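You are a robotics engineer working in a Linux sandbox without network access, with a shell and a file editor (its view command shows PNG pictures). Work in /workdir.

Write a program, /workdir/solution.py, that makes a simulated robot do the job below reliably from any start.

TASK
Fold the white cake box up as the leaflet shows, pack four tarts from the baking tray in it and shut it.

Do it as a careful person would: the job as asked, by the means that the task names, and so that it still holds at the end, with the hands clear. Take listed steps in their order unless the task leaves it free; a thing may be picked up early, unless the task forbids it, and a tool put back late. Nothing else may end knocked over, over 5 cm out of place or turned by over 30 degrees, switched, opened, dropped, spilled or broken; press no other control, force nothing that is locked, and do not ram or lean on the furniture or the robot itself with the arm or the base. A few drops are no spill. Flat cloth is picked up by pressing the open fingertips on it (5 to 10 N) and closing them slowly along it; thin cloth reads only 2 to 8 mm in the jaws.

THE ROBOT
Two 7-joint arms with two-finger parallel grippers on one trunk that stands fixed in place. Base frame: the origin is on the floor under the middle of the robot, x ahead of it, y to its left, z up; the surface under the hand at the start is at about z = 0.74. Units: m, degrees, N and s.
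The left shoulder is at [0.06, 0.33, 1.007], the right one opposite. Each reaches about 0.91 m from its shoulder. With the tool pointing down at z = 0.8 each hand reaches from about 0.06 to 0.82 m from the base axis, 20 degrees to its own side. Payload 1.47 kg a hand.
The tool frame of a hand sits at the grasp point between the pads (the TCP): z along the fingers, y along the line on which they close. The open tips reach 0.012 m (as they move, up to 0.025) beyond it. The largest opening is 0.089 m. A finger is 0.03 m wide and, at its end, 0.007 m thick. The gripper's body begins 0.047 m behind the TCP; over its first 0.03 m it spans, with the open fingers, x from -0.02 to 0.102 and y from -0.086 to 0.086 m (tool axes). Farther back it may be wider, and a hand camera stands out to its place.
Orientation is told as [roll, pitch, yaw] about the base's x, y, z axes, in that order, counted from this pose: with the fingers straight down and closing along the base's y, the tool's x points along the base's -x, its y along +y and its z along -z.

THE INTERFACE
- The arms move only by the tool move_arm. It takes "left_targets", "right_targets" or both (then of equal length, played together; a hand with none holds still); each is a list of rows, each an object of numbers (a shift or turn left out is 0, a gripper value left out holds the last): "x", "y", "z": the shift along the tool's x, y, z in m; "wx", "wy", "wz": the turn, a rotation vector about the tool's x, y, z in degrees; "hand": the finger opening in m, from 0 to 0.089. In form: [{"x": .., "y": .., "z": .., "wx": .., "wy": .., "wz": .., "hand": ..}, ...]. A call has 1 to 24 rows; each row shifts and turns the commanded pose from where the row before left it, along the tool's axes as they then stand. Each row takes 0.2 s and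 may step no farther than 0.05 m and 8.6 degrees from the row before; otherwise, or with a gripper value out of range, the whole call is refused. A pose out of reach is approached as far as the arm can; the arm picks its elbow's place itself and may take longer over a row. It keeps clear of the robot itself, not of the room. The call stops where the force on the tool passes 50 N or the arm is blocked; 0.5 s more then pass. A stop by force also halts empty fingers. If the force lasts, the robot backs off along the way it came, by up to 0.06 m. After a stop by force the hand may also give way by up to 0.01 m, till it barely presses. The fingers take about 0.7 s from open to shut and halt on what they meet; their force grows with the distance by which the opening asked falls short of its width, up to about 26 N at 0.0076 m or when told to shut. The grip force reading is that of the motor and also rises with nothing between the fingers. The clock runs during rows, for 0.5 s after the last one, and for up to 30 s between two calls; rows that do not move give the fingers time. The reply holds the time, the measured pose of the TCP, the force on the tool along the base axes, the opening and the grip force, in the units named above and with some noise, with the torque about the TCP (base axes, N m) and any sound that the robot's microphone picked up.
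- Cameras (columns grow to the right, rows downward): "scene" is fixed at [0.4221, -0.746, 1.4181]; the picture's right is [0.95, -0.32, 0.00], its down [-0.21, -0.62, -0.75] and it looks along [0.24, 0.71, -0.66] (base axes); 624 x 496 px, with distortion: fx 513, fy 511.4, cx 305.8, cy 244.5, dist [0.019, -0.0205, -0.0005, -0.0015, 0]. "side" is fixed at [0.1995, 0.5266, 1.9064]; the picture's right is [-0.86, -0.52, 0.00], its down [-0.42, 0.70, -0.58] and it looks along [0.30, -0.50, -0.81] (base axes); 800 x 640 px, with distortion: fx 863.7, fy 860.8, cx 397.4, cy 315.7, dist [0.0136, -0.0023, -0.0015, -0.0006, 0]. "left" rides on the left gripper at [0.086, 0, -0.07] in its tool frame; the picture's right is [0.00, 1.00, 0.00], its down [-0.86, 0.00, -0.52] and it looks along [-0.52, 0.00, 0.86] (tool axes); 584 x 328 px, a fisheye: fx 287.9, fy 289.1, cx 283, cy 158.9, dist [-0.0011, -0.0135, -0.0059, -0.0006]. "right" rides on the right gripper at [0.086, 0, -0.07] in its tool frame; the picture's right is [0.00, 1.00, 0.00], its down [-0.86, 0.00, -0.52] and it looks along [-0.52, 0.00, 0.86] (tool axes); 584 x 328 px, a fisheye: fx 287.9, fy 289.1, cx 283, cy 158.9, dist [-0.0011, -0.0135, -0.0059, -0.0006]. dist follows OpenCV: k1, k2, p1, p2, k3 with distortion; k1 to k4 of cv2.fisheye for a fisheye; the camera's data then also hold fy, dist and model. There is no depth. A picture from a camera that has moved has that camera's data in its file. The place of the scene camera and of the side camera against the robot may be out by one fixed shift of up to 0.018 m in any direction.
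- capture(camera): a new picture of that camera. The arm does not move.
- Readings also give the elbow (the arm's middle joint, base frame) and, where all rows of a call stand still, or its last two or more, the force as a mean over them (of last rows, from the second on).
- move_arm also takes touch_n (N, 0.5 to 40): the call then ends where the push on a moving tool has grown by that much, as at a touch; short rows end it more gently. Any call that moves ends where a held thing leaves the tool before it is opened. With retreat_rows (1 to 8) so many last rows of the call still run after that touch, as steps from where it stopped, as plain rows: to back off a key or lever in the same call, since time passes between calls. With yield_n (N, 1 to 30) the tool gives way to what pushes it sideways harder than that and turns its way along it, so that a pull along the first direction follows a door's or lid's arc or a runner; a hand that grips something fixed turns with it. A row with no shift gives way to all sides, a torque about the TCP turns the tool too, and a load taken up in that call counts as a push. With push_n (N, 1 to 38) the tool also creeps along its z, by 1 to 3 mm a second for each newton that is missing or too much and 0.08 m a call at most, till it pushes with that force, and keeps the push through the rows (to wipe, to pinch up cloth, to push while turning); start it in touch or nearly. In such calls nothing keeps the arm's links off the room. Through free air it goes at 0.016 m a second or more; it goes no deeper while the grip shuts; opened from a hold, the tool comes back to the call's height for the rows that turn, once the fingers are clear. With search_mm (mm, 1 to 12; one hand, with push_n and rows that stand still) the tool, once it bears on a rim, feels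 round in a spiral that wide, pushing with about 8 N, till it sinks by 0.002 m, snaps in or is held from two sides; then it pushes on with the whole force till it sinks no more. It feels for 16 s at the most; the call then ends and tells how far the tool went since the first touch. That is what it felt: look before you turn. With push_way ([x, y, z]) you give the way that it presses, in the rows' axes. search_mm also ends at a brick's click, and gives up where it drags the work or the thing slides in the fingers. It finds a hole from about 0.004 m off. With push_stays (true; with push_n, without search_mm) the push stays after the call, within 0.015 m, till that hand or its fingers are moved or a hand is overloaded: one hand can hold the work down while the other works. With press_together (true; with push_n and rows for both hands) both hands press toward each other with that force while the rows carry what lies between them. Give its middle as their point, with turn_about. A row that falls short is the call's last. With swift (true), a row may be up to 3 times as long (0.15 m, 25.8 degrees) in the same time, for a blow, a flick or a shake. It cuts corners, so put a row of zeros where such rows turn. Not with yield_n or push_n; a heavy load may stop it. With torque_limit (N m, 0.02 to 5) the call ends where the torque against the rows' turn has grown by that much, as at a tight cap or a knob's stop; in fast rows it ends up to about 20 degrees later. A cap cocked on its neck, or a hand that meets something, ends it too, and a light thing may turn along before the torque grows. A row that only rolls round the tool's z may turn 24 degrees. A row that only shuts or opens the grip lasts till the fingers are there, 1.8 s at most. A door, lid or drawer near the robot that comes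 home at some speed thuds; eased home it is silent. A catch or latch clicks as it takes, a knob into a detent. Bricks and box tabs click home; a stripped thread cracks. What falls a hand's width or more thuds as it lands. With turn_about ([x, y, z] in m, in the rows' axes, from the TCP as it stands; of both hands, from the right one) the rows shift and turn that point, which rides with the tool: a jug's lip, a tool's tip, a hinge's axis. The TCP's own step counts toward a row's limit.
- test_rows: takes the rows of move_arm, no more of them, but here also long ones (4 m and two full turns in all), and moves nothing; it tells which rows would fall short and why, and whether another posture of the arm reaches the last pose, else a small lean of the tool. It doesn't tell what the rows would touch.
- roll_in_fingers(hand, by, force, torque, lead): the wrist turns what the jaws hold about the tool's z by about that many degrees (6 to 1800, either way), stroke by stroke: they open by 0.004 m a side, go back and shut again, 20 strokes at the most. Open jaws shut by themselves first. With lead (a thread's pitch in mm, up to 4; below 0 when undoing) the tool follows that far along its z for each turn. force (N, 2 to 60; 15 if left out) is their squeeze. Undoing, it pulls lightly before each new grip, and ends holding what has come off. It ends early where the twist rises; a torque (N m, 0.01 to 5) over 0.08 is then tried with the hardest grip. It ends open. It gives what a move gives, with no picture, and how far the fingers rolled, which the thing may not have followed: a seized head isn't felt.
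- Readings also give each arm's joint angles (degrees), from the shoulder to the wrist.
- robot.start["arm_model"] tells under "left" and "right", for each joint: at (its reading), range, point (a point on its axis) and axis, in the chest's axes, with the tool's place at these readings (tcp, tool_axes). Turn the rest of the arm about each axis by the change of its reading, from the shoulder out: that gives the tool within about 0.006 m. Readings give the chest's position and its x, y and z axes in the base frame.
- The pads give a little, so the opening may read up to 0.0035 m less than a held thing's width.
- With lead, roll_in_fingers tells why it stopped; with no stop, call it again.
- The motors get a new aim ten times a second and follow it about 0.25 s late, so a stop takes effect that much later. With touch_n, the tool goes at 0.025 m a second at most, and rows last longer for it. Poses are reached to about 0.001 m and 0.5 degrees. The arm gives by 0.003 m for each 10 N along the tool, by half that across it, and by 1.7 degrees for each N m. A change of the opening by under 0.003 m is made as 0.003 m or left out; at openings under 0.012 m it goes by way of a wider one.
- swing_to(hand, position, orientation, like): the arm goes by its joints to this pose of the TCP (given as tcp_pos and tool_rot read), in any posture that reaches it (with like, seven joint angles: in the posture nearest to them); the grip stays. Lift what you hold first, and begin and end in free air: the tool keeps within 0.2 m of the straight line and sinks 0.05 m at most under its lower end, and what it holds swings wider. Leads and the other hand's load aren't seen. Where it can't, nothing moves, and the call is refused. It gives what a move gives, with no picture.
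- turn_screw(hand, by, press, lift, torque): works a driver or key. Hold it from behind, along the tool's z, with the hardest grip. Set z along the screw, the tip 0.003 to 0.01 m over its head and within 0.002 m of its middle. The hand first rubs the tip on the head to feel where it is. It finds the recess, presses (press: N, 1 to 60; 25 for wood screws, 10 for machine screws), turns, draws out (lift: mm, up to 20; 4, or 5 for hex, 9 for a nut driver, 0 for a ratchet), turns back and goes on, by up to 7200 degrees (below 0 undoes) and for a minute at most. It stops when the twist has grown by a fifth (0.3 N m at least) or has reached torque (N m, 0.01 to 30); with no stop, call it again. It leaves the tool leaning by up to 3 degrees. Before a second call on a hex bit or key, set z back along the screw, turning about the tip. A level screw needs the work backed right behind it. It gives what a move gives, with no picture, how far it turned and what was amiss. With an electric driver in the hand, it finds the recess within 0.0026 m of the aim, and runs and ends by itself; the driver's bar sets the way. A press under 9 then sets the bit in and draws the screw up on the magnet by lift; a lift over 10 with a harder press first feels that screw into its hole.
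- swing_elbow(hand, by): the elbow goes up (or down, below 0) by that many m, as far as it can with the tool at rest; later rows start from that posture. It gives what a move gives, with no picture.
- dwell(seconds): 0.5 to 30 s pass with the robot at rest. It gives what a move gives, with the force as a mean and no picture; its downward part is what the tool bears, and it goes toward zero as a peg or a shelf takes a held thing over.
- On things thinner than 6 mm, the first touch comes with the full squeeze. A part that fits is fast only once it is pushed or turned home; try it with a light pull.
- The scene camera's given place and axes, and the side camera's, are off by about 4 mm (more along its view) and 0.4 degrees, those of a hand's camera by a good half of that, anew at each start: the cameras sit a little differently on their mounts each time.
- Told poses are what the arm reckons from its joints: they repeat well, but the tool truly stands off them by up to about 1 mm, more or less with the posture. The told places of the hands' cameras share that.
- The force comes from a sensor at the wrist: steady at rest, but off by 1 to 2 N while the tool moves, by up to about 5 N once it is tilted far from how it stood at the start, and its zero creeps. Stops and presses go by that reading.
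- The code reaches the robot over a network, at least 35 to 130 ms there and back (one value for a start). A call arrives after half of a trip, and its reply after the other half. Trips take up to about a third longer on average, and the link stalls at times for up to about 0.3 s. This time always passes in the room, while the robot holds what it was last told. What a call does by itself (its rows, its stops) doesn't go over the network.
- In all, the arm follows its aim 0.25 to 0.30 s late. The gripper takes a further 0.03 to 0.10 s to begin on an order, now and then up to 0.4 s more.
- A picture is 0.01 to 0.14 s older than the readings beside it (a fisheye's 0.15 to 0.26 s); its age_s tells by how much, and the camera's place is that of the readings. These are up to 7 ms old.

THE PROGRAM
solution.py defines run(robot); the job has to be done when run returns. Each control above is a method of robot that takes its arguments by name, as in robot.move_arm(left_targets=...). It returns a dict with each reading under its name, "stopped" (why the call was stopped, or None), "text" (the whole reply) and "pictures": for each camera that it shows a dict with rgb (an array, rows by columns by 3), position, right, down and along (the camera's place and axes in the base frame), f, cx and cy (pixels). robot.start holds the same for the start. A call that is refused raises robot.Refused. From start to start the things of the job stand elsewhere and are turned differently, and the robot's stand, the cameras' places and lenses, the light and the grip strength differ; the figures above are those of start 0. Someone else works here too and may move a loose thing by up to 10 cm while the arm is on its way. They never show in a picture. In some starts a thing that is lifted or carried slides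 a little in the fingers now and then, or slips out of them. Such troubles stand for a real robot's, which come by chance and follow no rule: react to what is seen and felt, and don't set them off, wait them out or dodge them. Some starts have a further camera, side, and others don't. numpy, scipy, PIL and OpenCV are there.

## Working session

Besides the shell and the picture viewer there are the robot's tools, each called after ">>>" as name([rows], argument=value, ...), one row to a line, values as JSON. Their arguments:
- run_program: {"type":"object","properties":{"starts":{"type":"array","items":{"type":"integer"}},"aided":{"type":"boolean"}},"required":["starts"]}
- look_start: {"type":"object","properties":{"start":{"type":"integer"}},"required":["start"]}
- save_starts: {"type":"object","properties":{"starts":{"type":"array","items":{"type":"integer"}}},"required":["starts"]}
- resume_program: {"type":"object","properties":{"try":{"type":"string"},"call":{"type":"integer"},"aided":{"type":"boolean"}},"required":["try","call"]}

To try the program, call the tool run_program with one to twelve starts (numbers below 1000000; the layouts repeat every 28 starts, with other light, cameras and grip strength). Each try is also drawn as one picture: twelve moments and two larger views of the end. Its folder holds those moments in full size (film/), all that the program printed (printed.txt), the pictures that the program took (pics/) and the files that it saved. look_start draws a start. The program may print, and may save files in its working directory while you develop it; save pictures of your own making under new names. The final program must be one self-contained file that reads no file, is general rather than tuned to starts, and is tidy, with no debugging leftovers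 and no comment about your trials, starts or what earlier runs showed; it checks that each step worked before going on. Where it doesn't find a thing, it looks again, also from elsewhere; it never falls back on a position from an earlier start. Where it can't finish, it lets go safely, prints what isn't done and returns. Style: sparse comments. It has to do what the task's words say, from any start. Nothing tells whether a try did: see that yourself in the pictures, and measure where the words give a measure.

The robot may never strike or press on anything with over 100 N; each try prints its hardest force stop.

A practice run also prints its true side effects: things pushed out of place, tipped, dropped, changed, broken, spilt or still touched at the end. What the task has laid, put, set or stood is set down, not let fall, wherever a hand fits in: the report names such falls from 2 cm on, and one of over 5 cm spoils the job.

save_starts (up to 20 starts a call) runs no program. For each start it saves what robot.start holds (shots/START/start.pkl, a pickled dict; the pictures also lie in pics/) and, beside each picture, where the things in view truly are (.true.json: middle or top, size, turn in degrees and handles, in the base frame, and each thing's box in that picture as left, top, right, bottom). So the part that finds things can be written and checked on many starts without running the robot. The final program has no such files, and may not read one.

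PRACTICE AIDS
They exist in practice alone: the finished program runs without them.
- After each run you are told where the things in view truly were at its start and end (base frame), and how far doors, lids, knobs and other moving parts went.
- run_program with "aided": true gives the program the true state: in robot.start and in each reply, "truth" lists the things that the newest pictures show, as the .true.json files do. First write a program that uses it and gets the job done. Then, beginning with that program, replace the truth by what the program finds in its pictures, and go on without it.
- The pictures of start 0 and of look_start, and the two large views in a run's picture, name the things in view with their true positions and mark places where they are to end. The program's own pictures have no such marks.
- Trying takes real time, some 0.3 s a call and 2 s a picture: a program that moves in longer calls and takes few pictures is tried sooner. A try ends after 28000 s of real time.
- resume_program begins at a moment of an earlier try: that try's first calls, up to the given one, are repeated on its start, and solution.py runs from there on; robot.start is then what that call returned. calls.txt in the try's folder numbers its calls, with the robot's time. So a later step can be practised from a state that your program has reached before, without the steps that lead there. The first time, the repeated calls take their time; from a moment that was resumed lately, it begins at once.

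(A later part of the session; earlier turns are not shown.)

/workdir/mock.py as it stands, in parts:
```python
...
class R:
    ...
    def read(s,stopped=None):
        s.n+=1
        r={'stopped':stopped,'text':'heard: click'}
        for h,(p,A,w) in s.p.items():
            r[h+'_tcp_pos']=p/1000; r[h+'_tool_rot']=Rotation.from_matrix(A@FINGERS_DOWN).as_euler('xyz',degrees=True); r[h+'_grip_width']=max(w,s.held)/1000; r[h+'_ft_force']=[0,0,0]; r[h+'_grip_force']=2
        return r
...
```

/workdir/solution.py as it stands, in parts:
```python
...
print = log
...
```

```bash
cd /workdir && ./L 061 ' shut| took| holds|!| set' | cut -c1-130; sed -n 295,312p runs/061*/calls.txt | tr '\n' ';'
```

```text
#### 061_start3016 07:05:31 calls 383
   ! 300 stopped in row 5 (left hand): the held thing left the tool
   ! 301 stopped in row 1 (left hand): the held thing left the tool
301 shut box(1,0,-0)  47.6 2.8
302 took box(1,0,-0)  47.6 2.6
304 holds L(33,-157,65)F(-0,0,-1)w47.6 box(1,0,-0)  2.13 2.6
308 set L(33,35,12)F(-0,0,-0)w47.6 box(1,1,-0) 
324 shut box(1,0,-0)  46.8 2.4
325 took box(1,0,-0)  46.8 2.3
327 holds L(-32,-158,66)F(-0,0,-1)w46.8 box(1,0,-0)  2.03 2.2
331 set L(-33,35,11)F(-0,0,-1)w46.8 box(1,0,0) 
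347 shut box(1,0,-0)  45.1 2.5
348 took box(1,0,-0)  45.1 3.2
351 holds L(33,-156,66)F(0,0,-1)w45.1 box(1,0,-0)  2.14 3.7
355 set L(33,-30,13)F(-0,1,-1)w45.1 box(1,0,0) 
369 shut box(1,0,-0)  46.5 3.1
370 took box(1,0,-0)  46.5 2.7
373 holds L(-32,-157,67)F(-0,0,-0)w46.5 box(1,0,-0)  2.05 2.7
377 set L(-33,-31,13)F(-0,0,-1)w46.5 box(1,1,-0) 
== 383 622s shut the lid
295 497.2 s move_arm;296 498.5 s move_arm;297 498.6 s capture;298 499.8 s move_arm;299 502.0 s move_arm;300 504.0 s move_arm;301 505.5 s move_arm;302 507.1 s dwell;303 512.1 s move_arm;304 512.3 s capture;305 512.4 s capture;306 512.5 s capture;307 516.7 s move_arm;308 519.3 s move_arm;309 520.3 s move_arm;310 522.0 s move_arm;311 523.4 s move_arm;312 523.5 s capture;
```

```bash
cd /workdir && ./mk final && python3 - <<'E'
import ast,re,collections
s=open('solution.py').read(); t=ast.parse(s)
words=collections.Counter(re.findall(r'[A-Za-z_]\w*',s))
for n in ast.walk(t):
    if isinstance(n,(ast.FunctionDef,ast.ClassDef)) and words[n.name]<2: print('unused def',n.name)
    if isinstance(n,ast.FunctionDef):
        stores={x.id for x in ast.walk(n) if isinstance(x,ast.Name) and isinstance(x.ctx,ast.Store)}|{a.arg for a in n.args.args}
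        loads={x.id for x in ast.walk(n) if isinstance(x,ast.Name) and isinstance(x.ctx,ast.Load)}
        u=stores-loads-{'_','self'}
        if u: print(n.name,u)
for n in t.body:
    if isinstance(n,ast.Assign):
        for x in ast.walk(n):
            if isinstance(x,ast.Name) and isinstance(x.ctx,ast.Store) and words[x.id]<2: print('unused const',x.id)
E
grep -n "#" solution.py; grep -n -i "note\|truth\|open(\|start [0-9]\|trial" solution.py; awk 'length>120' solution.py; tail -32 solution.py; python3 mock.py | tail -3; rm -rf src_062; cp -r src src_062
```

```text
unused def run
194:            # Card that slides off a pad ends a call just as a lost load does.
831:        # The lean keeps the idle finger off the card; a push away from the robot takes some of it out.
974:        # Sides that lean inward would catch under the wall's top and keep the tabs out of their slots.
        ('fold up the front wall', job.raise_front),
        ('roll the front wall over and lock it', job.lock_front),
        ('fold up the back wall', job.fold_back),
        ('fold the wings and the flap', job.fold_lid_edges),
        ('crease the wings', job.crease_wings),
        ('pack four tarts', job.pack),
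        ('shut the lid', job.shut_lid),
    ]


def attempt(job, name, step, troubles):
    for _ in range(4):
        try:
            step()
            return True
        except troubles as trouble:
            print(f'Trouble with "{name}": {trouble}.')
        try:
            job.let_go()
        except troubles as trouble:
            print(f'Trouble with letting go: {trouble}.')
    return False


def run(robot):
    job = Packer(robot)
    steps = steps_of(job)
    for index, (name, step) in enumerate(steps):
        if not attempt(job, name, step, (Failure, robot.Refused)):
            print('Not done: ' + '; '.join(name for name, _ in steps[index:]) + '.')
            return
    print('The box is folded, holds four tarts and is shut.')
shut the lidThe box is folded, holds four tarts and is shut.
  gap (17, 'tuck_flap') wrist [629, 539] near [430, 402] low 28 t 628 297
```

>>> run_program(starts=[4008,4009,4010,4011,4012,4013,4014,4015,4016,4017,4018,4019])

```text
start 4008: the program ran to its end; ended at 685 s after 420 calls; force stops 0; side effects: none; picture: runs/062_start4008/film.png
truly, at the start (base frame, m): white cake box middle [0.671, -0.179, 0.748], turned -173.0 degrees; tart middle [0.586, 0.157, 0.763], turned -100.0 degrees; white cake box inside top [0.671, -0.18, 0.749], turned -173.0 degrees; tart middle [0.654, 0.099, 0.763], turned 180.0 degrees; tart middle [0.713, 0.167, 0.763], turned 140.0 degrees; tart middle [0.644, 0.226, 0.763], turned -140.0 degrees; white cake box right front ear middle [0.555, -0.082, 0.748], turned to -0.0 degrees (shut 90.0, open 0.0); white cake box right side middle [0.569, -0.192, 0.748], turned to 0.0 degrees (shut 90.0, open 0.0); baking tray middle [0.649, 0.162, 0.75], turned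 140.0 degrees; white cake box right back ear middle [0.583, -0.298, 0.748], turned to 0.0 degrees (shut 90.0, open 0.0); white cake box front wall middle [0.658, -0.071, 0.748], turned to -0.0 degrees (shut 90.0, open 0.0); white cake box wall top middle [0.655, -0.047, 0.748], turned to -0.0 degrees (shut 90.0, open 0.0); yellow napkin middle [0.636, 0.434, 0.762], its own corners [[0.519, 0.476, 0.751], [0.557, 0.389, 0.747], [0.695, 0.339, 0.749], [0.666, 0.492, 0.751]], 33% lying open; white cake box inner wall middle [0.652, -0.022, 0.748], turned to 0.0 degrees (shut 90.0, open 0.0)
truly, at the end (base frame, m): white cake box middle [0.457, -0.103, 0.748], turned 180.0 degrees; tart middle [0.422, -0.137, 0.762], turned -102.0 degrees; white cake box inside top [0.457, -0.104, 0.749], turned 180.0 degrees; tart middle [0.488, -0.139, 0.762], turned 178.0 degrees; tart middle [0.423, -0.07, 0.762], turned -140.0 degrees; tart middle [0.49, -0.072, 0.762], turned 139.0 degrees; white cake box wall top middle [0.457, -0.019, 0.791], turned to 88.4 degrees (shut 90.0, open 0.0); white cake box lid middle [0.457, -0.11, 0.791], turned to 93.1 degrees (shut 90.0, open 0.0); white cake box lid flap middle [0.457, -0.027, 0.773], turned to 86.4 degrees (shut 90.0, open 0.0); white cake box front wall middle [0.457, -0.016, 0.77], turned to 89.3 degrees (shut 90.0, open 0.0); white cake box back wall middle [0.456, -0.19, 0.77], turned to 87.1 degrees (shut 90.0, open 0.0); white cake box inner wall middle [0.457, -0.023, 0.77], turned to 90.7 degrees (shut 90.0, open 0.0); white cake box right front ear middle [0.403, -0.019, 0.77], turned to 89.5 degrees (shut 90.0, open 0.0); white cake box left front ear middle [0.512, -0.02, 0.77], turned to 89.5 degrees (shut 90.0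, open 0.0); white cake box right back ear middle [0.399, -0.186, 0.77], turned to 89.3 degrees (shut 90.0, open 0.0); white cake box left back ear middle [0.513, -0.187, 0.77], turned to 89.3 degrees (shut 90.0, open 0.0)
truly, parts that move: white cake box right front ear turns from 90 (shut) to 0 (open) degrees: -0 at the start, -6.3 to 145.8 on the way, 89.5 at the end; white cake box right side turns from 90 (shut) to 0 (open) degrees: 0 at the start, 0 to 137.7 on the way, 89.1 at the end; white cake box right back ear turns from 90 (shut) to 0 (open) degrees: 0 at the start, -6.3 to 170.4 on the way, 89.3 at the end; white cake box front wall turns from 90 (shut) to 0 (open) degrees: -0 at the start, -0 to 90.6 on the way, 89.3 at the end; white cake box wall top turns from 90 (shut) to 0 (open) degrees: -0 at the start, -0 to 98.2 on the way, 88.4 at the end; white cake box inner wall turns from 90 (shut) to 0 (open) degrees: 0 at the start, 0 to 107.8 on the way, 90.7 at the end; white cake box back wall turns from 90 (shut) to 0 (open) degrees: -0 at the start, -2 to 90.6 on the way, 87.1 at the end; white cake box right lid wing turns from 90 (shut) to 0 (open) degrees: 0 at the start, 0 to 172 on the way, 92.2 at the end
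The box is folded, holds four tarts and is shut.

start 4009: the program ran to its end; ended at 721 s after 444 calls; force stops 0; side effects: none; picture: runs/062_start4009/film.png
truly, at the start (base frame, m): white cake box middle [0.655, -0.297, 0.733], turned -173.0 degrees; tart middle [0.76, 0.067, 0.749], turned 63.0 degrees; white cake box inside top [0.655, -0.299, 0.735], turned -173.0 degrees; tart middle [0.685, 0.019, 0.749], turned 23.0 degrees; tart middle [0.712, 0.143, 0.749], turned -17.0 degrees; tart middle [0.636, 0.094, 0.749], turned -57.0 degrees; white cake box right side middle [0.552, -0.31, 0.733], turned to 0.0 degrees (shut 90.0, open 0.0); white cake box right front ear middle [0.539, -0.201, 0.733], turned to -0.0 degrees (shut 90.0, open 0.0); white cake box front wall middle [0.641, -0.19, 0.733], turned to -0.0 degrees (shut 90.0, open 0.0); white cake box wall top middle [0.638, -0.165, 0.733], turned to -0.0 degrees (shut 90.0, open 0.0); white cake box right back ear middle [0.566, -0.417, 0.733], turned to 0.0 degrees (shut 90.0, open 0.0); white cake box inner wall middle [0.635, -0.141, 0.733], turned to 0.0 degrees (shut 90.0, open 0.0); white cake box back wall middle [0.668, -0.405, 0.733], turned to -0.0 degrees (shut 90.0, open 0.0); white cake box left side middle [0.757, -0.284, 0.733], turned to 0.0 degrees (shut 90.0, open 0.0); white cake box left front ear middle [0.743, -0.175, 0.733], turned to -0.0 degrees (shut 90.0, open 0.0); white cake box left back ear middle [0.77, -0.391, 0.733], turned to 0.0 degrees (shut 90.0, open 0.0)
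truly, at the end (base frame, m): white cake box middle [0.458, -0.105, 0.733], turned 179.0 degrees; tart middle [0.424, -0.14, 0.748], turned -58.0 degrees; white cake box inside top [0.457, -0.107, 0.735], turned 179.0 degrees; tart middle [0.49, -0.142, 0.748], turned 95.0 degrees; tart middle [0.425, -0.073, 0.748], turned -18.0 degrees; tart middle [0.491, -0.082, 0.748], turned 63.0 degrees; white cake box wall top middle [0.458, -0.022, 0.776], turned to 88.2 degrees (shut 90.0, open 0.0); white cake box lid middle [0.457, -0.113, 0.776], turned to 93.0 degrees (shut 90.0, open 0.0); white cake box lid flap middle [0.458, -0.03, 0.759], turned to 86.4 degrees (shut 90.0, open 0.0); white cake box back wall middle [0.457, -0.193, 0.755], turned to 87.1 degrees (shut 90.0, open 0.0); white cake box front wall middle [0.458, -0.019, 0.755], turned to 89.3 degrees (shut 90.0, open 0.0); white cake box inner wall middle [0.458, -0.026, 0.755], turned to 90.9 degrees (shut 90.0, open 0.0); white cake box right back ear middle [0.399, -0.188, 0.755], turned to 89.3 degrees (shut 90.0, open 0.0); white cake box left front ear middle [0.513, -0.023, 0.755], turned to 89.5 degrees (shut 90.0, open 0.0); white cake box right front ear middle [0.404, -0.021, 0.755], turned to 89.5 degrees (shut 90.0, open 0.0); white cake box left back ear middle [0.514, -0.189, 0.755], turned to 89.3 degrees (shut 90.0, open 0.0)
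truly, parts that move: white cake box right side turns from 90 (shut) to 0 (open) degrees: 0 at the start, 0 to 137.3 on the way, 89.1 at the end; white cake box right front ear turns from 90 (shut) to 0 (open) degrees: -0 at the start, -5.7 to 147.3 on the way, 89.5 at the end; white cake box front wall turns from 90 (shut) to 0 (open) degrees: -0 at the start, -0 to 90.6 on the way, 89.3 at the end; white cake box wall top turns from 90 (shut) to 0 (open) degrees: -0 at the start, -0 to 98 on the way, 88.2 at the end; white cake box right back ear turns from 90 (shut) to 0 (open) degrees: 0 at the start, -5.7 to 170.8 on the way, 89.3 at the end; white cake box inner wall turns from 90 (shut) to 0 (open) degrees: 0 at the start, 0 to 107.9 on the way, 90.9 at the end; white cake box back wall turns from 90 (shut) to 0 (open) degrees: -0 at the start, -2 to 90.6 on the way, 87.1 at the end; white cake box left side turns from 90 (shut) to 0 (open) degrees: 0 at the start, 0 to 134.1 on the way, 89 at the end
The box is folded, holds four tarts and is shut.

start 4010: the program ran to its end; ended at 696 s after 433 calls; force stops 0; side effects: none; picture: runs/062_start4010/film.png
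truly, at the start (base frame, m): white cake box middle [0.596, -0.144, 0.751], turned 143.0 degrees; tart middle [0.66, 0.187, 0.766], turned 174.0 degrees; white cake box inside top [0.595, -0.145, 0.752], turned 143.0 degrees; tart middle [0.57, 0.18, 0.766], turned -146.0 degrees; tart middle [0.577, 0.091, 0.766], turned 134.0 degrees; tart middle [0.667, 0.097, 0.766], turned 94.0 degrees; white cake box right back ear middle [0.449, -0.167, 0.751], turned to 0.0 degrees (shut 90.0, open 0.0); white cake box back wall middle [0.531, -0.23, 0.751], turned to -0.0 degrees (shut 90.0, open 0.0); baking tray middle [0.619, 0.139, 0.753], turned 94.0 degrees; white cake box right lid wing middle [0.393, -0.258, 0.751], turned to 0.0 degrees (shut 90.0, open 0.0); white cake box lid middle [0.469, -0.312, 0.751], turned to 0.0 degrees (shut 90.0, open 0.0); white cake box right side middle [0.514, -0.082, 0.751], turned to 0.0 degrees (shut 90.0, open 0.0); white cake box left back ear middle [0.613, -0.292, 0.751], turned to 0.0 degrees (shut 90.0, open 0.0); white cake box left lid wing middle [0.542, -0.371, 0.751], turned to 0.0 degrees (shut 90.0, open 0.0); white cake box lid flap middle [0.409, -0.391, 0.751], turned to 0.0 degrees (shut 90.0, open 0.0); white cake box left side middle [0.679, -0.206, 0.751], turned to 0.0 degrees (shut 90.0, open 0.0)
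truly, at the end (base frame, m): white cake box middle [0.456, -0.104, 0.751], turned 180.0 degrees; tart middle [0.422, -0.141, 0.765], turned 134.0 degrees; white cake box inside top [0.456, -0.106, 0.752], turned 180.0 degrees; tart middle [0.488, -0.14, 0.765], turned -146.0 degrees; tart middle [0.423, -0.074, 0.765], turned 95.0 degrees; tart middle [0.489, -0.073, 0.765], turned 173.0 degrees; white cake box wall top middle [0.457, -0.021, 0.794], turned to 90.1 degrees (shut 90.0, open 0.0); white cake box lid middle [0.456, -0.112, 0.793], turned to 93.1 degrees (shut 90.0, open 0.0); white cake box lid flap middle [0.456, -0.029, 0.776], turned to 86.3 degrees (shut 90.0, open 0.0); white cake box back wall middle [0.455, -0.192, 0.772], turned to 87.1 degrees (shut 90.0, open 0.0); white cake box front wall middle [0.457, -0.018, 0.772], turned to 89.3 degrees (shut 90.0, open 0.0); white cake box inner wall middle [0.457, -0.025, 0.773], turned to 89.0 degrees (shut 90.0, open 0.0); white cake box left back ear middle [0.513, -0.188, 0.772], turned to 89.3 degrees (shut 90.0, open 0.0); white cake box left front ear middle [0.511, -0.021, 0.772], turned to 89.5 degrees (shut 90.0, open 0.0); white cake box right front ear middle [0.402, -0.021, 0.772], turned to 89.5 degrees (shut 90.0, open 0.0); white cake box right back ear middle [0.398, -0.188, 0.772], turned to 89.3 degrees (shut 90.0, open 0.0)
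truly, parts that move: white cake box right back ear turns from 90 (shut) to 0 (open) degrees: 0 at the start, -3.7 to 170.4 on the way, 89.3 at the end; white cake box back wall turns from 90 (shut) to 0 (open) degrees: -0 at the start, -2.1 to 90.6 on the way, 87.1 at the end; white cake box right lid wing turns from 90 (shut) to 0 (open) degrees: 0 at the start, -0.1 to 172 on the way, 91.6 at the end; white cake box lid turns from 90 (shut) to 0 (open) degrees: 0 at the start, -0.9 to 93.1 on the way, 93.1 at the end; white cake box right side turns from 90 (shut) to 0 (open) degrees: 0 at the start, 0 to 136.4 on the way, 89.4 at the end; white cake box left back ear turns from 90 (shut) to 0 (open) degrees: 0 at the start, -0.2 to 168.9 on the way, 89.3 at the end; white cake box left lid wing turns from 90 (shut) to 0 (open) degrees: 0 at the start, 0 to 172 on the way, 91.3 at the end; white cake box lid flap turns from 90 (shut) to 0 (open) degrees: 0 at the start, -7.4 to 111.1 on the way, 86.3 at the end
The box is folded, holds four tarts and is shut.

start 4011: the program ran to its end; ended at 670 s after 407 calls; force stops 0; side effects: none; picture: runs/062_start4011/film.png
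truly, at the start (base frame, m): white cake box middle [0.649, -0.133, 0.749], turned -179.0 degrees; tart middle [0.674, 0.23, 0.764], turned -68.0 degrees; white cake box inside top [0.649, -0.134, 0.75], turned -179.0 degrees; tart middle [0.646, 0.144, 0.764], turned 12.0 degrees; tart middle [0.56, 0.173, 0.764], turned -28.0 degrees; tart middle [0.589, 0.258, 0.764], turned -108.0 degrees; baking tray middle [0.617, 0.201, 0.751], turned -108.0 degrees; white cake box right side middle [0.546, -0.134, 0.749], turned to 0.0 degrees (shut 90.0, open 0.0); white cake box right front ear middle [0.544, -0.024, 0.749], turned to -0.0 degrees (shut 90.0, open 0.0); white cake box right back ear middle [0.547, -0.241, 0.749], turned to 0.0 degrees (shut 90.0, open 0.0); white cake box front wall middle [0.647, -0.024, 0.749], turned to -0.0 degrees (shut 90.0, open 0.0); yellow napkin middle [0.62, 0.479, 0.763], its own corners [[0.504, 0.525, 0.752], [0.54, 0.437, 0.748], [0.676, 0.382, 0.75], [0.652, 0.537, 0.752]], 33% lying open; white cake box wall top middle [0.647, 0.001, 0.749], turned to -0.0 degrees (shut 90.0, open 0.0); white cake box inner wall middle [0.647, 0.025, 0.749], turned to 0.0 degrees (shut 90.0, open 0.0); white cake box back wall middle [0.65, -0.241, 0.749], turned to -0.0 degrees (shut 90.0, open 0.0); white cake box right lid wing middle [0.558, -0.348, 0.749], turned to 0.0 degrees (shut 90.0, open 0.0)
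truly, at the end (base frame, m): white cake box middle [0.456, -0.105, 0.749], turned -180.0 degrees; tart middle [0.422, -0.141, 0.763], turned -29.0 degrees; white cake box inside top [0.457, -0.106, 0.75], turned -180.0 degrees; tart middle [0.489, -0.141, 0.763], turned 13.0 degrees; tart middle [0.424, -0.074, 0.763], turned -109.0 degrees; tart middle [0.489, -0.073, 0.763], turned -68.0 degrees; white cake box wall top middle [0.456, -0.021, 0.792], turned to 88.5 degrees (shut 90.0, open 0.0); white cake box lid middle [0.457, -0.112, 0.792], turned to 93.1 degrees (shut 90.0, open 0.0); white cake box lid flap middle [0.456, -0.029, 0.774], turned to 86.3 degrees (shut 90.0, open 0.0); white cake box back wall middle [0.457, -0.192, 0.771], turned to 87.1 degrees (shut 90.0, open 0.0); white cake box front wall middle [0.456, -0.018, 0.771], turned to 89.3 degrees (shut 90.0, open 0.0); white cake box inner wall middle [0.456, -0.025, 0.771], turned to 90.6 degrees (shut 90.0, open 0.0); white cake box right back ear middle [0.399, -0.188, 0.771], turned to 89.3 degrees (shut 90.0, open 0.0); white cake box left back ear middle [0.514, -0.188, 0.771], turned to 89.3 degrees (shut 90.0, open 0.0); white cake box right front ear middle [0.402, -0.021, 0.771], turned to 89.5 degrees (shut 90.0, open 0.0); white cake box left front ear middle [0.511, -0.021, 0.771], turned to 89.5 degrees (shut 90.0, open 0.0)
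truly, parts that move: white cake box right side turns from 90 (shut) to 0 (open) degrees: 0 at the start, 0 to 136.9 on the way, 89.1 at the end; white cake box right front ear turns from 90 (shut) to 0 (open) degrees: -0 at the start, -4.7 to 145.8 on the way, 89.5 at the end; white cake box right back ear turns from 90 (shut) to 0 (open) degrees: 0 at the start, -4.6 to 171.5 on the way, 89.3 at the end; white cake box front wall turns from 90 (shut) to 0 (open) degrees: -0 at the start, -0 to 90.6 on the way, 89.3 at the end; white cake box wall top turns from 90 (shut) to 0 (open) degrees: -0 at the start, -0 to 98.8 on the way, 88.5 at the end; white cake box inner wall turns from 90 (shut) to 0 (open) degrees: 0 at the start, 0 to 108.6 on the way, 90.6 at the end; white cake box back wall turns from 90 (shut) to 0 (open) degrees: -0 at the start, -2 to 90.6 on the way, 87.1 at the end; white cake box right lid wing turns from 90 (shut) to 0 (open) degrees: 0 at the start, -0.2 to 172 on the way, 91.2 at the end
The box is folded, holds four tarts and is shut.

start 4012: the program ran to its end; ended at 679 s after 428 calls; force stops 0; side effects: none; picture: runs/062_start4012/film.png
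truly, at the start (base frame, m): white cake box middle [0.599, -0.191, 0.75], turned 173.0 degrees; tart middle [0.658, 0.114, 0.765], turned -130.0 degrees; white cake box inside top [0.599, -0.193, 0.751], turned 173.0 degrees; tart middle [0.569, 0.099, 0.765], turned -50.0 degrees; tart middle [0.643, 0.203, 0.765], turned -170.0 degrees; tart middle [0.554, 0.188, 0.765], turned -90.0 degrees; white cake box right side middle [0.497, -0.178, 0.75], turned to 0.0 degrees (shut 90.0, open 0.0); white cake box right front ear middle [0.511, -0.069, 0.75], turned to -0.0 degrees (shut 90.0, open 0.0); baking tray middle [0.606, 0.151, 0.752], turned -170.0 degrees; white cake box right back ear middle [0.483, -0.285, 0.75], turned to 0.0 degrees (shut 90.0, open 0.0); white cake box front wall middle [0.613, -0.084, 0.75], turned to -0.0 degrees (shut 90.0, open 0.0); white cake box wall top middle [0.616, -0.059, 0.75], turned to -0.0 degrees (shut 90.0, open 0.0); white cake box inner wall middle [0.619, -0.035, 0.75], turned to 0.0 degrees (shut 90.0, open 0.0); white cake box back wall middle [0.585, -0.299, 0.75], turned to -0.0 degrees (shut 90.0, open 0.0); white cake box right lid wing middle [0.478, -0.392, 0.75], turned to 0.0 degrees (shut 90.0, open 0.0); white cake box left side middle [0.701, -0.205, 0.75], turned to 0.0 degrees (shut 90.0, open 0.0)
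truly, at the end (base frame, m): white cake box middle [0.455, -0.104, 0.75], turned -180.0 degrees; tart middle [0.424, -0.141, 0.764], turned -151.0 degrees; white cake box inside top [0.455, -0.106, 0.751], turned -180.0 degrees; tart middle [0.489, -0.14, 0.764], turned -20.0 degrees; tart middle [0.423, -0.074, 0.764], turned -131.0 degrees; tart middle [0.491, -0.072, 0.764], turned -170.0 degrees; white cake box wall top middle [0.455, -0.021, 0.793], turned to 91.4 degrees (shut 90.0, open 0.0); white cake box lid middle [0.455, -0.112, 0.793], turned to 93.1 degrees (shut 90.0, open 0.0); white cake box lid flap middle [0.455, -0.029, 0.775], turned to 86.3 degrees (shut 90.0, open 0.0); white cake box back wall middle [0.456, -0.192, 0.772], turned to 87.1 degrees (shut 90.0, open 0.0); white cake box front wall middle [0.455, -0.018, 0.772], turned to 89.3 degrees (shut 90.0, open 0.0); white cake box inner wall middle [0.455, -0.025, 0.772], turned to 87.7 degrees (shut 90.0, open 0.0); white cake box right back ear middle [0.399, -0.188, 0.771], turned to 89.3 degrees (shut 90.0, open 0.0); white cake box left back ear middle [0.513, -0.188, 0.771], turned to 89.3 degrees (shut 90.0, open 0.0); white cake box left front ear middle [0.51, -0.021, 0.772], turned to 89.5 degrees (shut 90.0, open 0.0); white cake box right lid wing middle [0.379, -0.109, 0.776], turned to 91.2 degrees (shut 90.0, open 0.0)
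truly, parts that move: white cake box right side turns from 90 (shut) to 0 (open) degrees: 0 at the start, 0 to 136.7 on the way, 89.6 at the end; white cake box right front ear turns from 90 (shut) to 0 (open) degrees: -0 at the start, -4.3 to 145.1 on the way, 89.5 at the end; white cake box right back ear turns from 90 (shut) to 0 (open) degrees: 0 at the start, -4.3 to 171.7 on the way, 89.3 at the end; white cake box front wall turns from 90 (shut) to 0 (open) degrees: -0 at the start, -0 to 90.9 on the way, 89.3 at the end; white cake box wall top turns from 90 (shut) to 0 (open) degrees: -0 at the start, -0 to 98.2 on the way, 91.4 at the end; white cake box inner wall turns from 90 (shut) to 0 (open) degrees: 0 at the start, 0 to 107.9 on the way, 87.7 at the end; white cake box back wall turns from 90 (shut) to 0 (open) degrees: -0 at the start, -1.8 to 90.6 on the way, 87.1 at the end; white cake box right lid wing turns from 90 (shut) to 0 (open) degrees: 0 at the start, -0.1 to 172 on the way, 91.2 at the end
The box is folded, holds four tarts and is shut.

start 4013: the program ran to its end; ended at 659 s after 418 calls; force stops 0; side effects: none; picture: runs/062_start4013/film.png
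truly, at the start (base frame, m): white cake box middle [0.66, -0.164, 0.751], turned 159.0 degrees; tart middle [0.614, 0.161, 0.767], turned -179.0 degrees; white cake box inside top [0.659, -0.166, 0.753], turned 159.0 degrees; tart middle [0.545, 0.218, 0.767], turned -99.0 degrees; tart middle [0.602, 0.287, 0.767], turned -139.0 degrees; tart middle [0.671, 0.23, 0.767], turned 141.0 degrees; white cake box right back ear middle [0.526, -0.228, 0.751], turned to 0.0 degrees (shut 90.0, open 0.0); white cake box right side middle [0.564, -0.128, 0.751], turned to 0.0 degrees (shut 90.0, open 0.0); white cake box right lid wing middle [0.497, -0.331, 0.751], turned to 0.0 degrees (shut 90.0, open 0.0); baking tray middle [0.608, 0.224, 0.754], turned 141.0 degrees; white cake box back wall middle [0.622, -0.265, 0.751], turned to -0.0 degrees (shut 90.0, open 0.0); white cake box right front ear middle [0.603, -0.024, 0.751], turned to -0.0 degrees (shut 90.0, open 0.0); white cake box lid middle [0.585, -0.362, 0.751], turned to 0.0 degrees (shut 90.0, open 0.0); white cake box front wall middle [0.698, -0.063, 0.751], turned to -0.0 degrees (shut 90.0, open 0.0); white cake box lid flap middle [0.551, -0.454, 0.751], turned to 0.0 degrees (shut 90.0, open 0.0); white cake box wall top middle [0.707, -0.04, 0.751], turned to -0.0 degrees (shut 90.0, open 0.0)
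truly, at the end (base frame, m): white cake box middle [0.458, -0.108, 0.751], turned -180.0 degrees; tart middle [0.424, -0.144, 0.766], turned -100.0 degrees; white cake box inside top [0.458, -0.11, 0.753], turned -180.0 degrees; tart middle [0.489, -0.144, 0.766], turned -180.0 degrees; tart middle [0.422, -0.077, 0.766], turned -137.0 degrees; tart middle [0.49, -0.077, 0.766], turned 142.0 degrees; white cake box wall top middle [0.457, -0.025, 0.795], turned to 88.0 degrees (shut 90.0, open 0.0); white cake box lid middle [0.458, -0.115, 0.791], turned to 95.0 degrees (shut 90.0, open 0.0); white cake box back wall middle [0.458, -0.196, 0.773], turned to 87.2 degrees (shut 90.0, open 0.0); white cake box front wall middle [0.457, -0.021, 0.773], turned to 89.3 degrees (shut 90.0, open 0.0); white cake box inner wall middle [0.457, -0.029, 0.773], turned to 91.1 degrees (shut 90.0, open 0.0); white cake box lid flap middle [0.457, -0.033, 0.771], turned to 84.5 degrees (shut 90.0, open 0.0); white cake box left back ear middle [0.515, -0.192, 0.773], turned to 89.5 degrees (shut 90.0, open 0.0); white cake box right back ear middle [0.4, -0.192, 0.773], turned to 89.5 degrees (shut 90.0, open 0.0); white cake box right front ear middle [0.403, -0.025, 0.773], turned to 89.5 degrees (shut 90.0, open 0.0); white cake box left front ear middle [0.512, -0.025, 0.773], turned to 89.5 degrees (shut 90.0, open 0.0)
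truly, parts that move: white cake box right back ear turns from 90 (shut) to 0 (open) degrees: 0 at the start, -5.9 to 170.6 on the way, 89.5 at the end; white cake box right side turns from 90 (shut) to 0 (open) degrees: 0 at the start, 0 to 137.4 on the way, 89.2 at the end; white cake box right lid wing turns from 90 (shut) to 0 (open) degrees: 0 at the start, -0.1 to 172 on the way, 90.9 at the end; white cake box back wall turns from 90 (shut) to 0 (open) degrees: -0 at the start, -1.8 to 90.6 on the way, 87.2 at the end; white cake box right front ear turns from 90 (shut) to 0 (open) degrees: -0 at the start, -5.9 to 145 on the way, 89.5 at the end; white cake box lid turns from 90 (shut) to 0 (open) degrees: 0 at the start, -0.9 to 95 on the way, 95 at the end; white cake box front wall turns from 90 (shut) to 0 (open) degrees: -0 at the start, -0 to 90.6 on the way, 89.3 at the end; white cake box lid flap turns from 90 (shut) to 0 (open) degrees: 0 at the start, -15 to 106.7 on the way, 84.5 at the end
The box is folded, holds four tarts and is shut.

start 4014: the program ran to its end; ended at 684 s after 426 calls; force stops 0; side effects: none; picture: runs/062_start4014/film.png
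truly, at the start (base frame, m): white cake box middle [0.627, -0.241, 0.744], turned 170.0 degrees; tart middle [0.5, 0.174, 0.759], turned 58.0 degrees; white cake box inside top [0.626, -0.243, 0.745], turned 170.0 degrees; tart middle [0.586, 0.202, 0.759], turned 138.0 degrees; tart middle [0.614, 0.116, 0.759], turned 98.0 degrees; tart middle [0.528, 0.088, 0.759], turned 18.0 degrees; white cake box right side middle [0.525, -0.223, 0.744], turned to 0.0 degrees (shut 90.0, open 0.0); white cake box right front ear middle [0.544, -0.115, 0.744], turned to -0.0 degrees (shut 90.0, open 0.0); baking tray middle [0.557, 0.145, 0.746], turned 18.0 degrees; white cake box right back ear middle [0.506, -0.329, 0.744], turned to 0.0 degrees (shut 90.0, open 0.0); white cake box front wall middle [0.645, -0.135, 0.744], turned to -0.0 degrees (shut 90.0, open 0.0); white cake box wall top middle [0.65, -0.11, 0.744], turned to -0.0 degrees (shut 90.0, open 0.0); white cake box back wall middle [0.608, -0.348, 0.744], turned to -0.0 degrees (shut 90.0, open 0.0); white cake box inner wall middle [0.654, -0.086, 0.744], turned to 0.0 degrees (shut 90.0, open 0.0); white cake box right lid wing middle [0.497, -0.436, 0.744], turned to 0.0 degrees (shut 90.0, open 0.0); yellow napkin middle [0.603, 0.403, 0.758], its own corners [[0.485, 0.444, 0.747], [0.525, 0.358, 0.743], [0.663, 0.309, 0.745], [0.632, 0.462, 0.747]], 33% lying open
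truly, at the end (base frame, m): white cake box middle [0.458, -0.111, 0.744], turned 180.0 degrees; tart middle [0.425, -0.146, 0.758], turned 19.0 degrees; white cake box inside top [0.458, -0.113, 0.745], turned 180.0 degrees; tart middle [0.489, -0.146, 0.758], turned 58.0 degrees; tart middle [0.424, -0.079, 0.758], turned 96.0 degrees; tart middle [0.492, -0.079, 0.758], turned 138.0 degrees; white cake box wall top middle [0.458, -0.028, 0.787], turned to 90.2 degrees (shut 90.0, open 0.0); white cake box lid middle [0.458, -0.118, 0.786], turned to 93.2 degrees (shut 90.0, open 0.0); white cake box lid flap middle [0.458, -0.036, 0.769], turned to 86.2 degrees (shut 90.0, open 0.0); white cake box back wall middle [0.458, -0.199, 0.765], turned to 87.1 degrees (shut 90.0, open 0.0); white cake box front wall middle [0.458, -0.024, 0.765], turned to 89.3 degrees (shut 90.0, open 0.0); white cake box inner wall middle [0.458, -0.032, 0.766], turned to 88.8 degrees (shut 90.0, open 0.0); white cake box right back ear middle [0.4, -0.195, 0.765], turned to 89.3 degrees (shut 90.0, open 0.0); white cake box left back ear middle [0.515, -0.195, 0.765], turned to 89.3 degrees (shut 90.0, open 0.0); white cake box right front ear middle [0.404, -0.028, 0.766], turned to 89.5 degrees (shut 90.0, open 0.0); white cake box left front ear middle [0.513, -0.028, 0.766], turned to 89.5 degrees (shut 90.0, open 0.0)
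truly, parts that move: white cake box right side turns from 90 (shut) to 0 (open) degrees: 0 at the start, 0 to 138.5 on the way, 89.4 at the end; white cake box right front ear turns from 90 (shut) to 0 (open) degrees: -0 at the start, -8.1 to 145.6 on the way, 89.5 at the end; white cake box right back ear turns from 90 (shut) to 0 (open) degrees: 0 at the start, -8.1 to 171.2 on the way, 89.3 at the end; white cake box front wall turns from 90 (shut) to 0 (open) degrees: -0 at the start, -0 to 90.6 on the way, 89.3 at the end; white cake box wall top turns from 90 (shut) to 0 (open) degrees: -0 at the start, -0 to 98.1 on the way, 90.2 at the end; white cake box back wall turns from 90 (shut) to 0 (open) degrees: -0 at the start, -2.1 to 90.6 on the way, 87.1 at the end; white cake box inner wall turns from 90 (shut) to 0 (open) degrees: 0 at the start, 0 to 108.4 on the way, 88.8 at the end; white cake box right lid wing turns from 90 (shut) to 0 (open) degrees: 0 at the start, 0 to 172 on the way, 91.5 at the end
The box is folded, holds four tarts and is shut.

start 4015: the program ran to its end; ended at 685 s after 422 calls; force stops 0; side effects: none; picture: runs/062_start4015/film.png
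truly, at the start (base frame, m): white cake box middle [0.667, -0.175, 0.737], turned -170.0 degrees; tart middle [0.718, 0.1, 0.752], turned 67.0 degrees; white cake box inside top [0.667, -0.177, 0.738], turned -170.0 degrees; tart middle [0.65, 0.208, 0.752], turned 27.0 degrees; tart middle [0.631, 0.12, 0.752], turned -13.0 degrees; tart middle [0.738, 0.188, 0.752], turned 107.0 degrees; white cake box right front ear middle [0.546, -0.086, 0.737], turned to -0.0 degrees (shut 90.0, open 0.0); white cake box right side middle [0.566, -0.194, 0.737], turned to 0.0 degrees (shut 90.0, open 0.0); white cake box right back ear middle [0.586, -0.3, 0.737], turned to 0.0 degrees (shut 90.0, open 0.0); white cake box front wall middle [0.647, -0.069, 0.737], turned to -0.0 degrees (shut 90.0, open 0.0); white cake box wall top middle [0.643, -0.045, 0.737], turned to -0.0 degrees (shut 90.0, open 0.0); white cake box inner wall middle [0.638, -0.02, 0.737], turned to 0.0 degrees (shut 90.0, open 0.0); white cake box back wall middle [0.687, -0.282, 0.737], turned to -0.0 degrees (shut 90.0, open 0.0); white cake box right lid wing middle [0.614, -0.403, 0.737], turned to 0.0 degrees (shut 90.0, open 0.0); baking tray middle [0.684, 0.154, 0.739], turned -13.0 degrees; white cake box left front ear middle [0.748, -0.048, 0.737], turned to -0.0 degrees (shut 90.0, open 0.0)
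truly, at the end (base frame, m): white cake box middle [0.453, -0.105, 0.737], turned 180.0 degrees; tart middle [0.42, -0.141, 0.751], turned -12.0 degrees; white cake box inside top [0.453, -0.107, 0.738], turned 180.0 degrees; tart middle [0.485, -0.141, 0.751], turned 26.0 degrees; tart middle [0.42, -0.074, 0.751], turned 69.0 degrees; tart middle [0.486, -0.072, 0.751], turned 107.0 degrees; white cake box wall top middle [0.453, -0.022, 0.78], turned to 88.5 degrees (shut 90.0, open 0.0); white cake box lid middle [0.453, -0.112, 0.78], turned to 93.1 degrees (shut 90.0, open 0.0); white cake box back wall middle [0.452, -0.193, 0.758], turned to 87.1 degrees (shut 90.0, open 0.0); white cake box lid flap middle [0.453, -0.03, 0.762], turned to 86.4 degrees (shut 90.0, open 0.0); white cake box front wall middle [0.453, -0.018, 0.758], turned to 89.3 degrees (shut 90.0, open 0.0); white cake box inner wall middle [0.453, -0.026, 0.759], turned to 90.6 degrees (shut 90.0, open 0.0); white cake box left back ear middle [0.51, -0.189, 0.759], turned to 89.3 degrees (shut 90.0, open 0.0); white cake box right back ear middle [0.395, -0.188, 0.759], turned to 89.3 degrees (shut 90.0, open 0.0); white cake box right front ear middle [0.399, -0.022, 0.759], turned to 89.5 degrees (shut 90.0, open 0.0); white cake box left front ear middle [0.508, -0.022, 0.759], turned to 89.5 degrees (shut 90.0, open 0.0)
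truly, parts that move: white cake box right front ear turns from 90 (shut) to 0 (open) degrees: -0 at the start, -7.2 to 145.3 on the way, 89.5 at the end; white cake box right side turns from 90 (shut) to 0 (open) degrees: 0 at the start, 0 to 138.1 on the way, 89.1 at the end; white cake box right back ear turns from 90 (shut) to 0 (open) degrees: 0 at the start, -7.2 to 170.8 on the way, 89.3 at the end; white cake box front wall turns from 90 (shut) to 0 (open) degrees: -0 at the start, -0 to 90.6 on the way, 89.3 at the end; white cake box wall top turns from 90 (shut) to 0 (open) degrees: -0 at the start, -0 to 98.1 on the way, 88.5 at the end; white cake box inner wall turns from 90 (shut) to 0 (open) degrees: 0 at the start, 0 to 108.5 on the way, 90.6 at the end; white cake box back wall turns from 90 (shut) to 0 (open) degrees: -0 at the start, -2.1 to 90.6 on the way, 87.1 at the end; white cake box right lid wing turns from 90 (shut) to 0 (open) degrees: 0 at the start, -0.1 to 172 on the way, 92.1 at the end
The box is folded, holds four tarts and is shut.

start 4016: the program ran to its end; ended at 674 s after 430 calls; force stops 0; side effects: none; picture: runs/062_start4016/film.png
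truly, at the start (base frame, m): white cake box middle [0.661, -0.148, 0.738], turned 175.0 degrees; tart middle [0.721, 0.157, 0.753], turned 75.0 degrees; white cake box inside top [0.661, -0.149, 0.739], turned 175.0 degrees; tart middle [0.639, 0.254, 0.753], turned 35.0 degrees; tart middle [0.728, 0.247, 0.753], turned 115.0 degrees; tart middle [0.631, 0.165, 0.753], turned -5.0 degrees; baking tray middle [0.68, 0.206, 0.74], turned -5.0 degrees; white cake box right side middle [0.558, -0.139, 0.738], turned to 0.0 degrees (shut 90.0, open 0.0); white cake box right front ear middle [0.568, -0.029, 0.738], turned to -0.0 degrees (shut 90.0, open 0.0); yellow napkin middle [0.709, 0.477, 0.752], its own corners [[0.599, 0.535, 0.74], [0.624, 0.444, 0.737], [0.753, 0.374, 0.739], [0.747, 0.53, 0.741]], 33% lying open; white cake box right back ear middle [0.549, -0.246, 0.738], turned to 0.0 degrees (shut 90.0, open 0.0); white cake box inner wall middle [0.674, 0.009, 0.738], turned to 0.0 degrees (shut 90.0, open 0.0); white cake box wall top middle [0.672, -0.015, 0.738], turned to -0.0 degrees (shut 90.0, open 0.0); white cake box front wall middle [0.67, -0.04, 0.738], turned to -0.0 degrees (shut 90.0, open 0.0)
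truly, at the end (base frame, m): white cake box middle [0.457, -0.104, 0.738], turned 180.0 degrees; tart middle [0.424, -0.14, 0.752], turned -6.0 degrees; white cake box inside top [0.457, -0.106, 0.739], turned 180.0 degrees; tart middle [0.491, -0.139, 0.752], turned 21.0 degrees; tart middle [0.424, -0.074, 0.752], turned 75.0 degrees; tart middle [0.489, -0.072, 0.752], turned 115.0 degrees; white cake box wall top middle [0.458, -0.021, 0.781], turned to 88.2 degrees (shut 90.0, open 0.0); white cake box lid middle [0.457, -0.111, 0.78], turned to 93.1 degrees (shut 90.0, open 0.0); white cake box lid flap middle [0.458, -0.029, 0.763], turned to 86.4 degrees (shut 90.0, open 0.0); white cake box front wall middle [0.458, -0.017, 0.759], turned to 89.3 degrees (shut 90.0, open 0.0); white cake box back wall middle [0.457, -0.192, 0.759], turned to 87.1 degrees (shut 90.0, open 0.0); white cake box inner wall middle [0.458, -0.025, 0.76], turned to 90.9 degrees (shut 90.0, open 0.0); white cake box left front ear middle [0.512, -0.021, 0.76], turned to 89.5 degrees (shut 90.0, open 0.0); white cake box right front ear middle [0.403, -0.021, 0.76], turned to 89.5 degrees (shut 90.0, open 0.0); white cake box left back ear middle [0.514, -0.188, 0.759], turned to 89.3 degrees (shut 90.0, open 0.0); white cake box right back ear middle [0.399, -0.187, 0.759], turned to 89.3 degrees (shut 90.0, open 0.0)
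truly, parts that move: white cake box right side turns from 90 (shut) to 0 (open) degrees: 0 at the start, 0 to 138 on the way, 89 at the end; white cake box right front ear turns from 90 (shut) to 0 (open) degrees: -0 at the start, -7 to 146.2 on the way, 89.5 at the end; white cake box right back ear turns from 90 (shut) to 0 (open) degrees: 0 at the start, -6.9 to 171.1 on the way, 89.3 at the end; white cake box inner wall turns from 90 (shut) to 0 (open) degrees: 0 at the start, 0 to 108.2 on the way, 90.9 at the end; white cake box wall top turns from 90 (shut) to 0 (open) degrees: -0 at the start, -0 to 99 on the way, 88.2 at the end; white cake box front wall turns from 90 (shut) to 0 (open) degrees: -0 at the start, -0 to 90.6 on the way, 89.3 at the end; white cake box right lid wing turns from 90 (shut) to 0 (open) degrees: 0 at the start, 0 to 172 on the way, 91.2 at the end; white cake box back wall turns from 90 (shut) to 0 (open) degrees: -0 at the start, -2.1 to 90.6 on the way, 87.1 at the end
The box is folded, holds four tarts and is shut.

start 4017: the program ran to its end; ended at 679 s after 420 calls; force stops 0; side effects: none; picture: runs/062_start4017/film.png
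truly, at the start (base frame, m): white cake box middle [0.634, -0.183, 0.739], turned -164.0 degrees; tart middle [0.56, 0.194, 0.754], turned 49.0 degrees; white cake box inside top [0.634, -0.185, 0.74], turned -164.0 degrees; tart middle [0.649, 0.208, 0.754], turned 129.0 degrees; tart middle [0.663, 0.119, 0.754], turned 89.0 degrees; tart middle [0.574, 0.105, 0.754], turned 9.0 degrees; baking tray middle [0.611, 0.157, 0.741], turned 9.0 degrees; white cake box right front ear middle [0.504, -0.106, 0.739], turned to -0.0 degrees (shut 90.0, open 0.0); white cake box right side middle [0.535, -0.212, 0.739], turned to 0.0 degrees (shut 90.0, open 0.0); white cake box right back ear middle [0.565, -0.315, 0.739], turned to 0.0 degrees (shut 90.0, open 0.0); white cake box inner wall middle [0.59, -0.032, 0.739], turned to 0.0 degrees (shut 90.0, open 0.0); white cake box front wall middle [0.604, -0.079, 0.739], turned to -0.0 degrees (shut 90.0, open 0.0); white cake box wall top middle [0.597, -0.055, 0.739], turned to -0.0 degrees (shut 90.0, open 0.0); white cake box back wall middle [0.664, -0.287, 0.739], turned to -0.0 degrees (shut 90.0, open 0.0); white cake box left front ear middle [0.702, -0.049, 0.739], turned to -0.0 degrees (shut 90.0, open 0.0); white cake box right lid wing middle [0.603, -0.415, 0.739], turned to 0.0 degrees (shut 90.0, open 0.0)
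truly, at the end (base frame, m): white cake box middle [0.456, -0.103, 0.739], turned -180.0 degrees; tart middle [0.424, -0.137, 0.753], turned 9.0 degrees; white cake box inside top [0.456, -0.105, 0.74], turned -180.0 degrees; tart middle [0.49, -0.136, 0.753], turned 47.0 degrees; tart middle [0.424, -0.072, 0.753], turned 90.0 degrees; tart middle [0.489, -0.071, 0.753], turned 128.0 degrees; white cake box wall top middle [0.456, -0.019, 0.782], turned to 88.5 degrees (shut 90.0, open 0.0); white cake box lid middle [0.456, -0.11, 0.781], turned to 93.1 degrees (shut 90.0, open 0.0); white cake box lid flap middle [0.456, -0.028, 0.764], turned to 86.3 degrees (shut 90.0, open 0.0); white cake box back wall middle [0.456, -0.191, 0.76], turned to 87.1 degrees (shut 90.0, open 0.0); white cake box front wall middle [0.456, -0.016, 0.76], turned to 89.3 degrees (shut 90.0, open 0.0); white cake box inner wall middle [0.456, -0.023, 0.761], turned to 90.6 degrees (shut 90.0, open 0.0); white cake box left back ear middle [0.514, -0.186, 0.76], turned to 89.3 degrees (shut 90.0, open 0.0); white cake box right back ear middle [0.399, -0.186, 0.76], turned to 89.3 degrees (shut 90.0, open 0.0); white cake box left front ear middle [0.511, -0.019, 0.761], turned to 89.5 degrees (shut 90.0, open 0.0); white cake box right front ear middle [0.402, -0.019, 0.761], turned to 89.5 degrees (shut 90.0, open 0.0)
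truly, parts that move: white cake box right front ear turns from 90 (shut) to 0 (open) degrees: -0 at the start, -6.3 to 145.3 on the way, 89.5 at the end; white cake box right side turns from 90 (shut) to 0 (open) degrees: 0 at the start, 0 to 137.7 on the way, 89.1 at the end; white cake box right back ear turns from 90 (shut) to 0 (open) degrees: 0 at the start, -6.2 to 171.1 on the way, 89.3 at the end; white cake box inner wall turns from 90 (shut) to 0 (open) degrees: 0 at the start, 0 to 107.9 on the way, 90.6 at the end; white cake box front wall turns from 90 (shut) to 0 (open) degrees: -0 at the start, -0 to 90.6 on the way, 89.3 at the end; white cake box wall top turns from 90 (shut) to 0 (open) degrees: -0 at the start, -0 to 98.2 on the way, 88.5 at the end; white cake box back wall turns from 90 (shut) to 0 (open) degrees: -0 at the start, -2 to 90.6 on the way, 87.1 at the end; white cake box left front ear turns from 90 (shut) to 0 (open) degrees: -0 at the start, -0.4 to 145.1 on the way, 89.5 at the end
The box is folded, holds four tarts and is shut.

start 4018: the program ran to its end; ended at 650 s after 418 calls; force stops 0; side effects: none; picture: runs/062_start4018/film.png
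truly, at the start (base frame, m): white cake box middle [0.576, -0.234, 0.737], turned 161.0 degrees; tart middle [0.739, 0.122, 0.752], turned 52.0 degrees; white cake box inside top [0.575, -0.236, 0.739], turned 161.0 degrees; tart middle [0.655, 0.088, 0.752], turned 12.0 degrees; tart middle [0.704, 0.205, 0.752], turned -28.0 degrees; tart middle [0.621, 0.171, 0.752], turned -68.0 degrees; white cake box right side middle [0.478, -0.201, 0.737], turned to 0.0 degrees (shut 90.0, open 0.0); white cake box right back ear middle [0.443, -0.302, 0.737], turned to 0.0 degrees (shut 90.0, open 0.0); white cake box right front ear middle [0.514, -0.096, 0.737], turned to -0.0 degrees (shut 90.0, open 0.0); white cake box back wall middle [0.54, -0.336, 0.737], turned to -0.0 degrees (shut 90.0, open 0.0); white cake box right lid wing middle [0.418, -0.406, 0.737], turned to 0.0 degrees (shut 90.0, open 0.0); white cake box front wall middle [0.611, -0.131, 0.737], turned to -0.0 degrees (shut 90.0, open 0.0); white cake box wall top middle [0.619, -0.108, 0.737], turned to -0.0 degrees (shut 90.0, open 0.0); white cake box inner wall middle [0.627, -0.085, 0.737], turned to 0.0 degrees (shut 90.0, open 0.0); white cake box lid middle [0.507, -0.434, 0.737], turned to 0.0 degrees (shut 90.0, open 0.0); white cake box left side middle [0.673, -0.267, 0.737], turned to 0.0 degrees (shut 90.0, open 0.0)
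truly, at the end (base frame, m): white cake box middle [0.455, -0.102, 0.737], turned 180.0 degrees; white cake box inside top [0.455, -0.104, 0.739], turned 180.0 degrees; tart middle [0.487, -0.137, 0.751], turned 12.0 degrees; tart middle [0.423, -0.07, 0.751], turned -28.0 degrees; tart middle [0.489, -0.071, 0.751], turned 119.0 degrees; white cake box wall top middle [0.456, -0.018, 0.78], turned to 89.0 degrees (shut 90.0, open 0.0); white cake box lid middle [0.455, -0.109, 0.78], turned to 93.0 degrees (shut 90.0, open 0.0); white cake box lid flap middle [0.456, -0.027, 0.763], turned to 86.4 degrees (shut 90.0, open 0.0); white cake box back wall middle [0.455, -0.19, 0.759], turned to 87.1 degrees (shut 90.0, open 0.0); white cake box front wall middle [0.456, -0.015, 0.759], turned to 89.3 degrees (shut 90.0, open 0.0); white cake box inner wall middle [0.456, -0.022, 0.759], turned to 90.0 degrees (shut 90.0, open 0.0); white cake box right back ear middle [0.397, -0.185, 0.759], turned to 89.3 degrees (shut 90.0, open 0.0); white cake box left back ear middle [0.512, -0.186, 0.759], turned to 89.3 degrees (shut 90.0, open 0.0); white cake box left front ear middle [0.511, -0.019, 0.759], turned to 89.5 degrees (shut 90.0, open 0.0); white cake box right front ear middle [0.401, -0.018, 0.759], turned to 89.5 degrees (shut 90.0, open 0.0); white cake box right lid wing middle [0.378, -0.106, 0.764], turned to 90.9 degrees (shut 90.0, open 0.0)
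truly, parts that move: white cake box right side turns from 90 (shut) to 0 (open) degrees: 0 at the start, 0 to 137.4 on the way, 89.1 at the end; white cake box right back ear turns from 90 (shut) to 0 (open) degrees: 0 at the start, -5.7 to 170.2 on the way, 89.3 at the end; white cake box right front ear turns from 90 (shut) to 0 (open) degrees: -0 at the start, -5.8 to 146.5 on the way, 89.5 at the end; white cake box back wall turns from 90 (shut) to 0 (open) degrees: -0 at the start, -1.9 to 90.6 on the way, 87.1 at the end; white cake box right lid wing turns from 90 (shut) to 0 (open) degrees: 0 at the start, 0 to 172 on the way, 90.9 at the end; white cake box front wall turns from 90 (shut) to 0 (open) degrees: -0 at the start, -0 to 90.6 on the way, 89.3 at the end; white cake box wall top turns from 90 (shut) to 0 (open) degrees: -0 at the start, -0.1 to 98.8 on the way, 89 at the end; white cake box inner wall turns from 90 (shut) to 0 (open) degrees: 0 at the start, 0 to 108.4 on the way, 90 at the end
The box is folded, holds four tarts and is shut.

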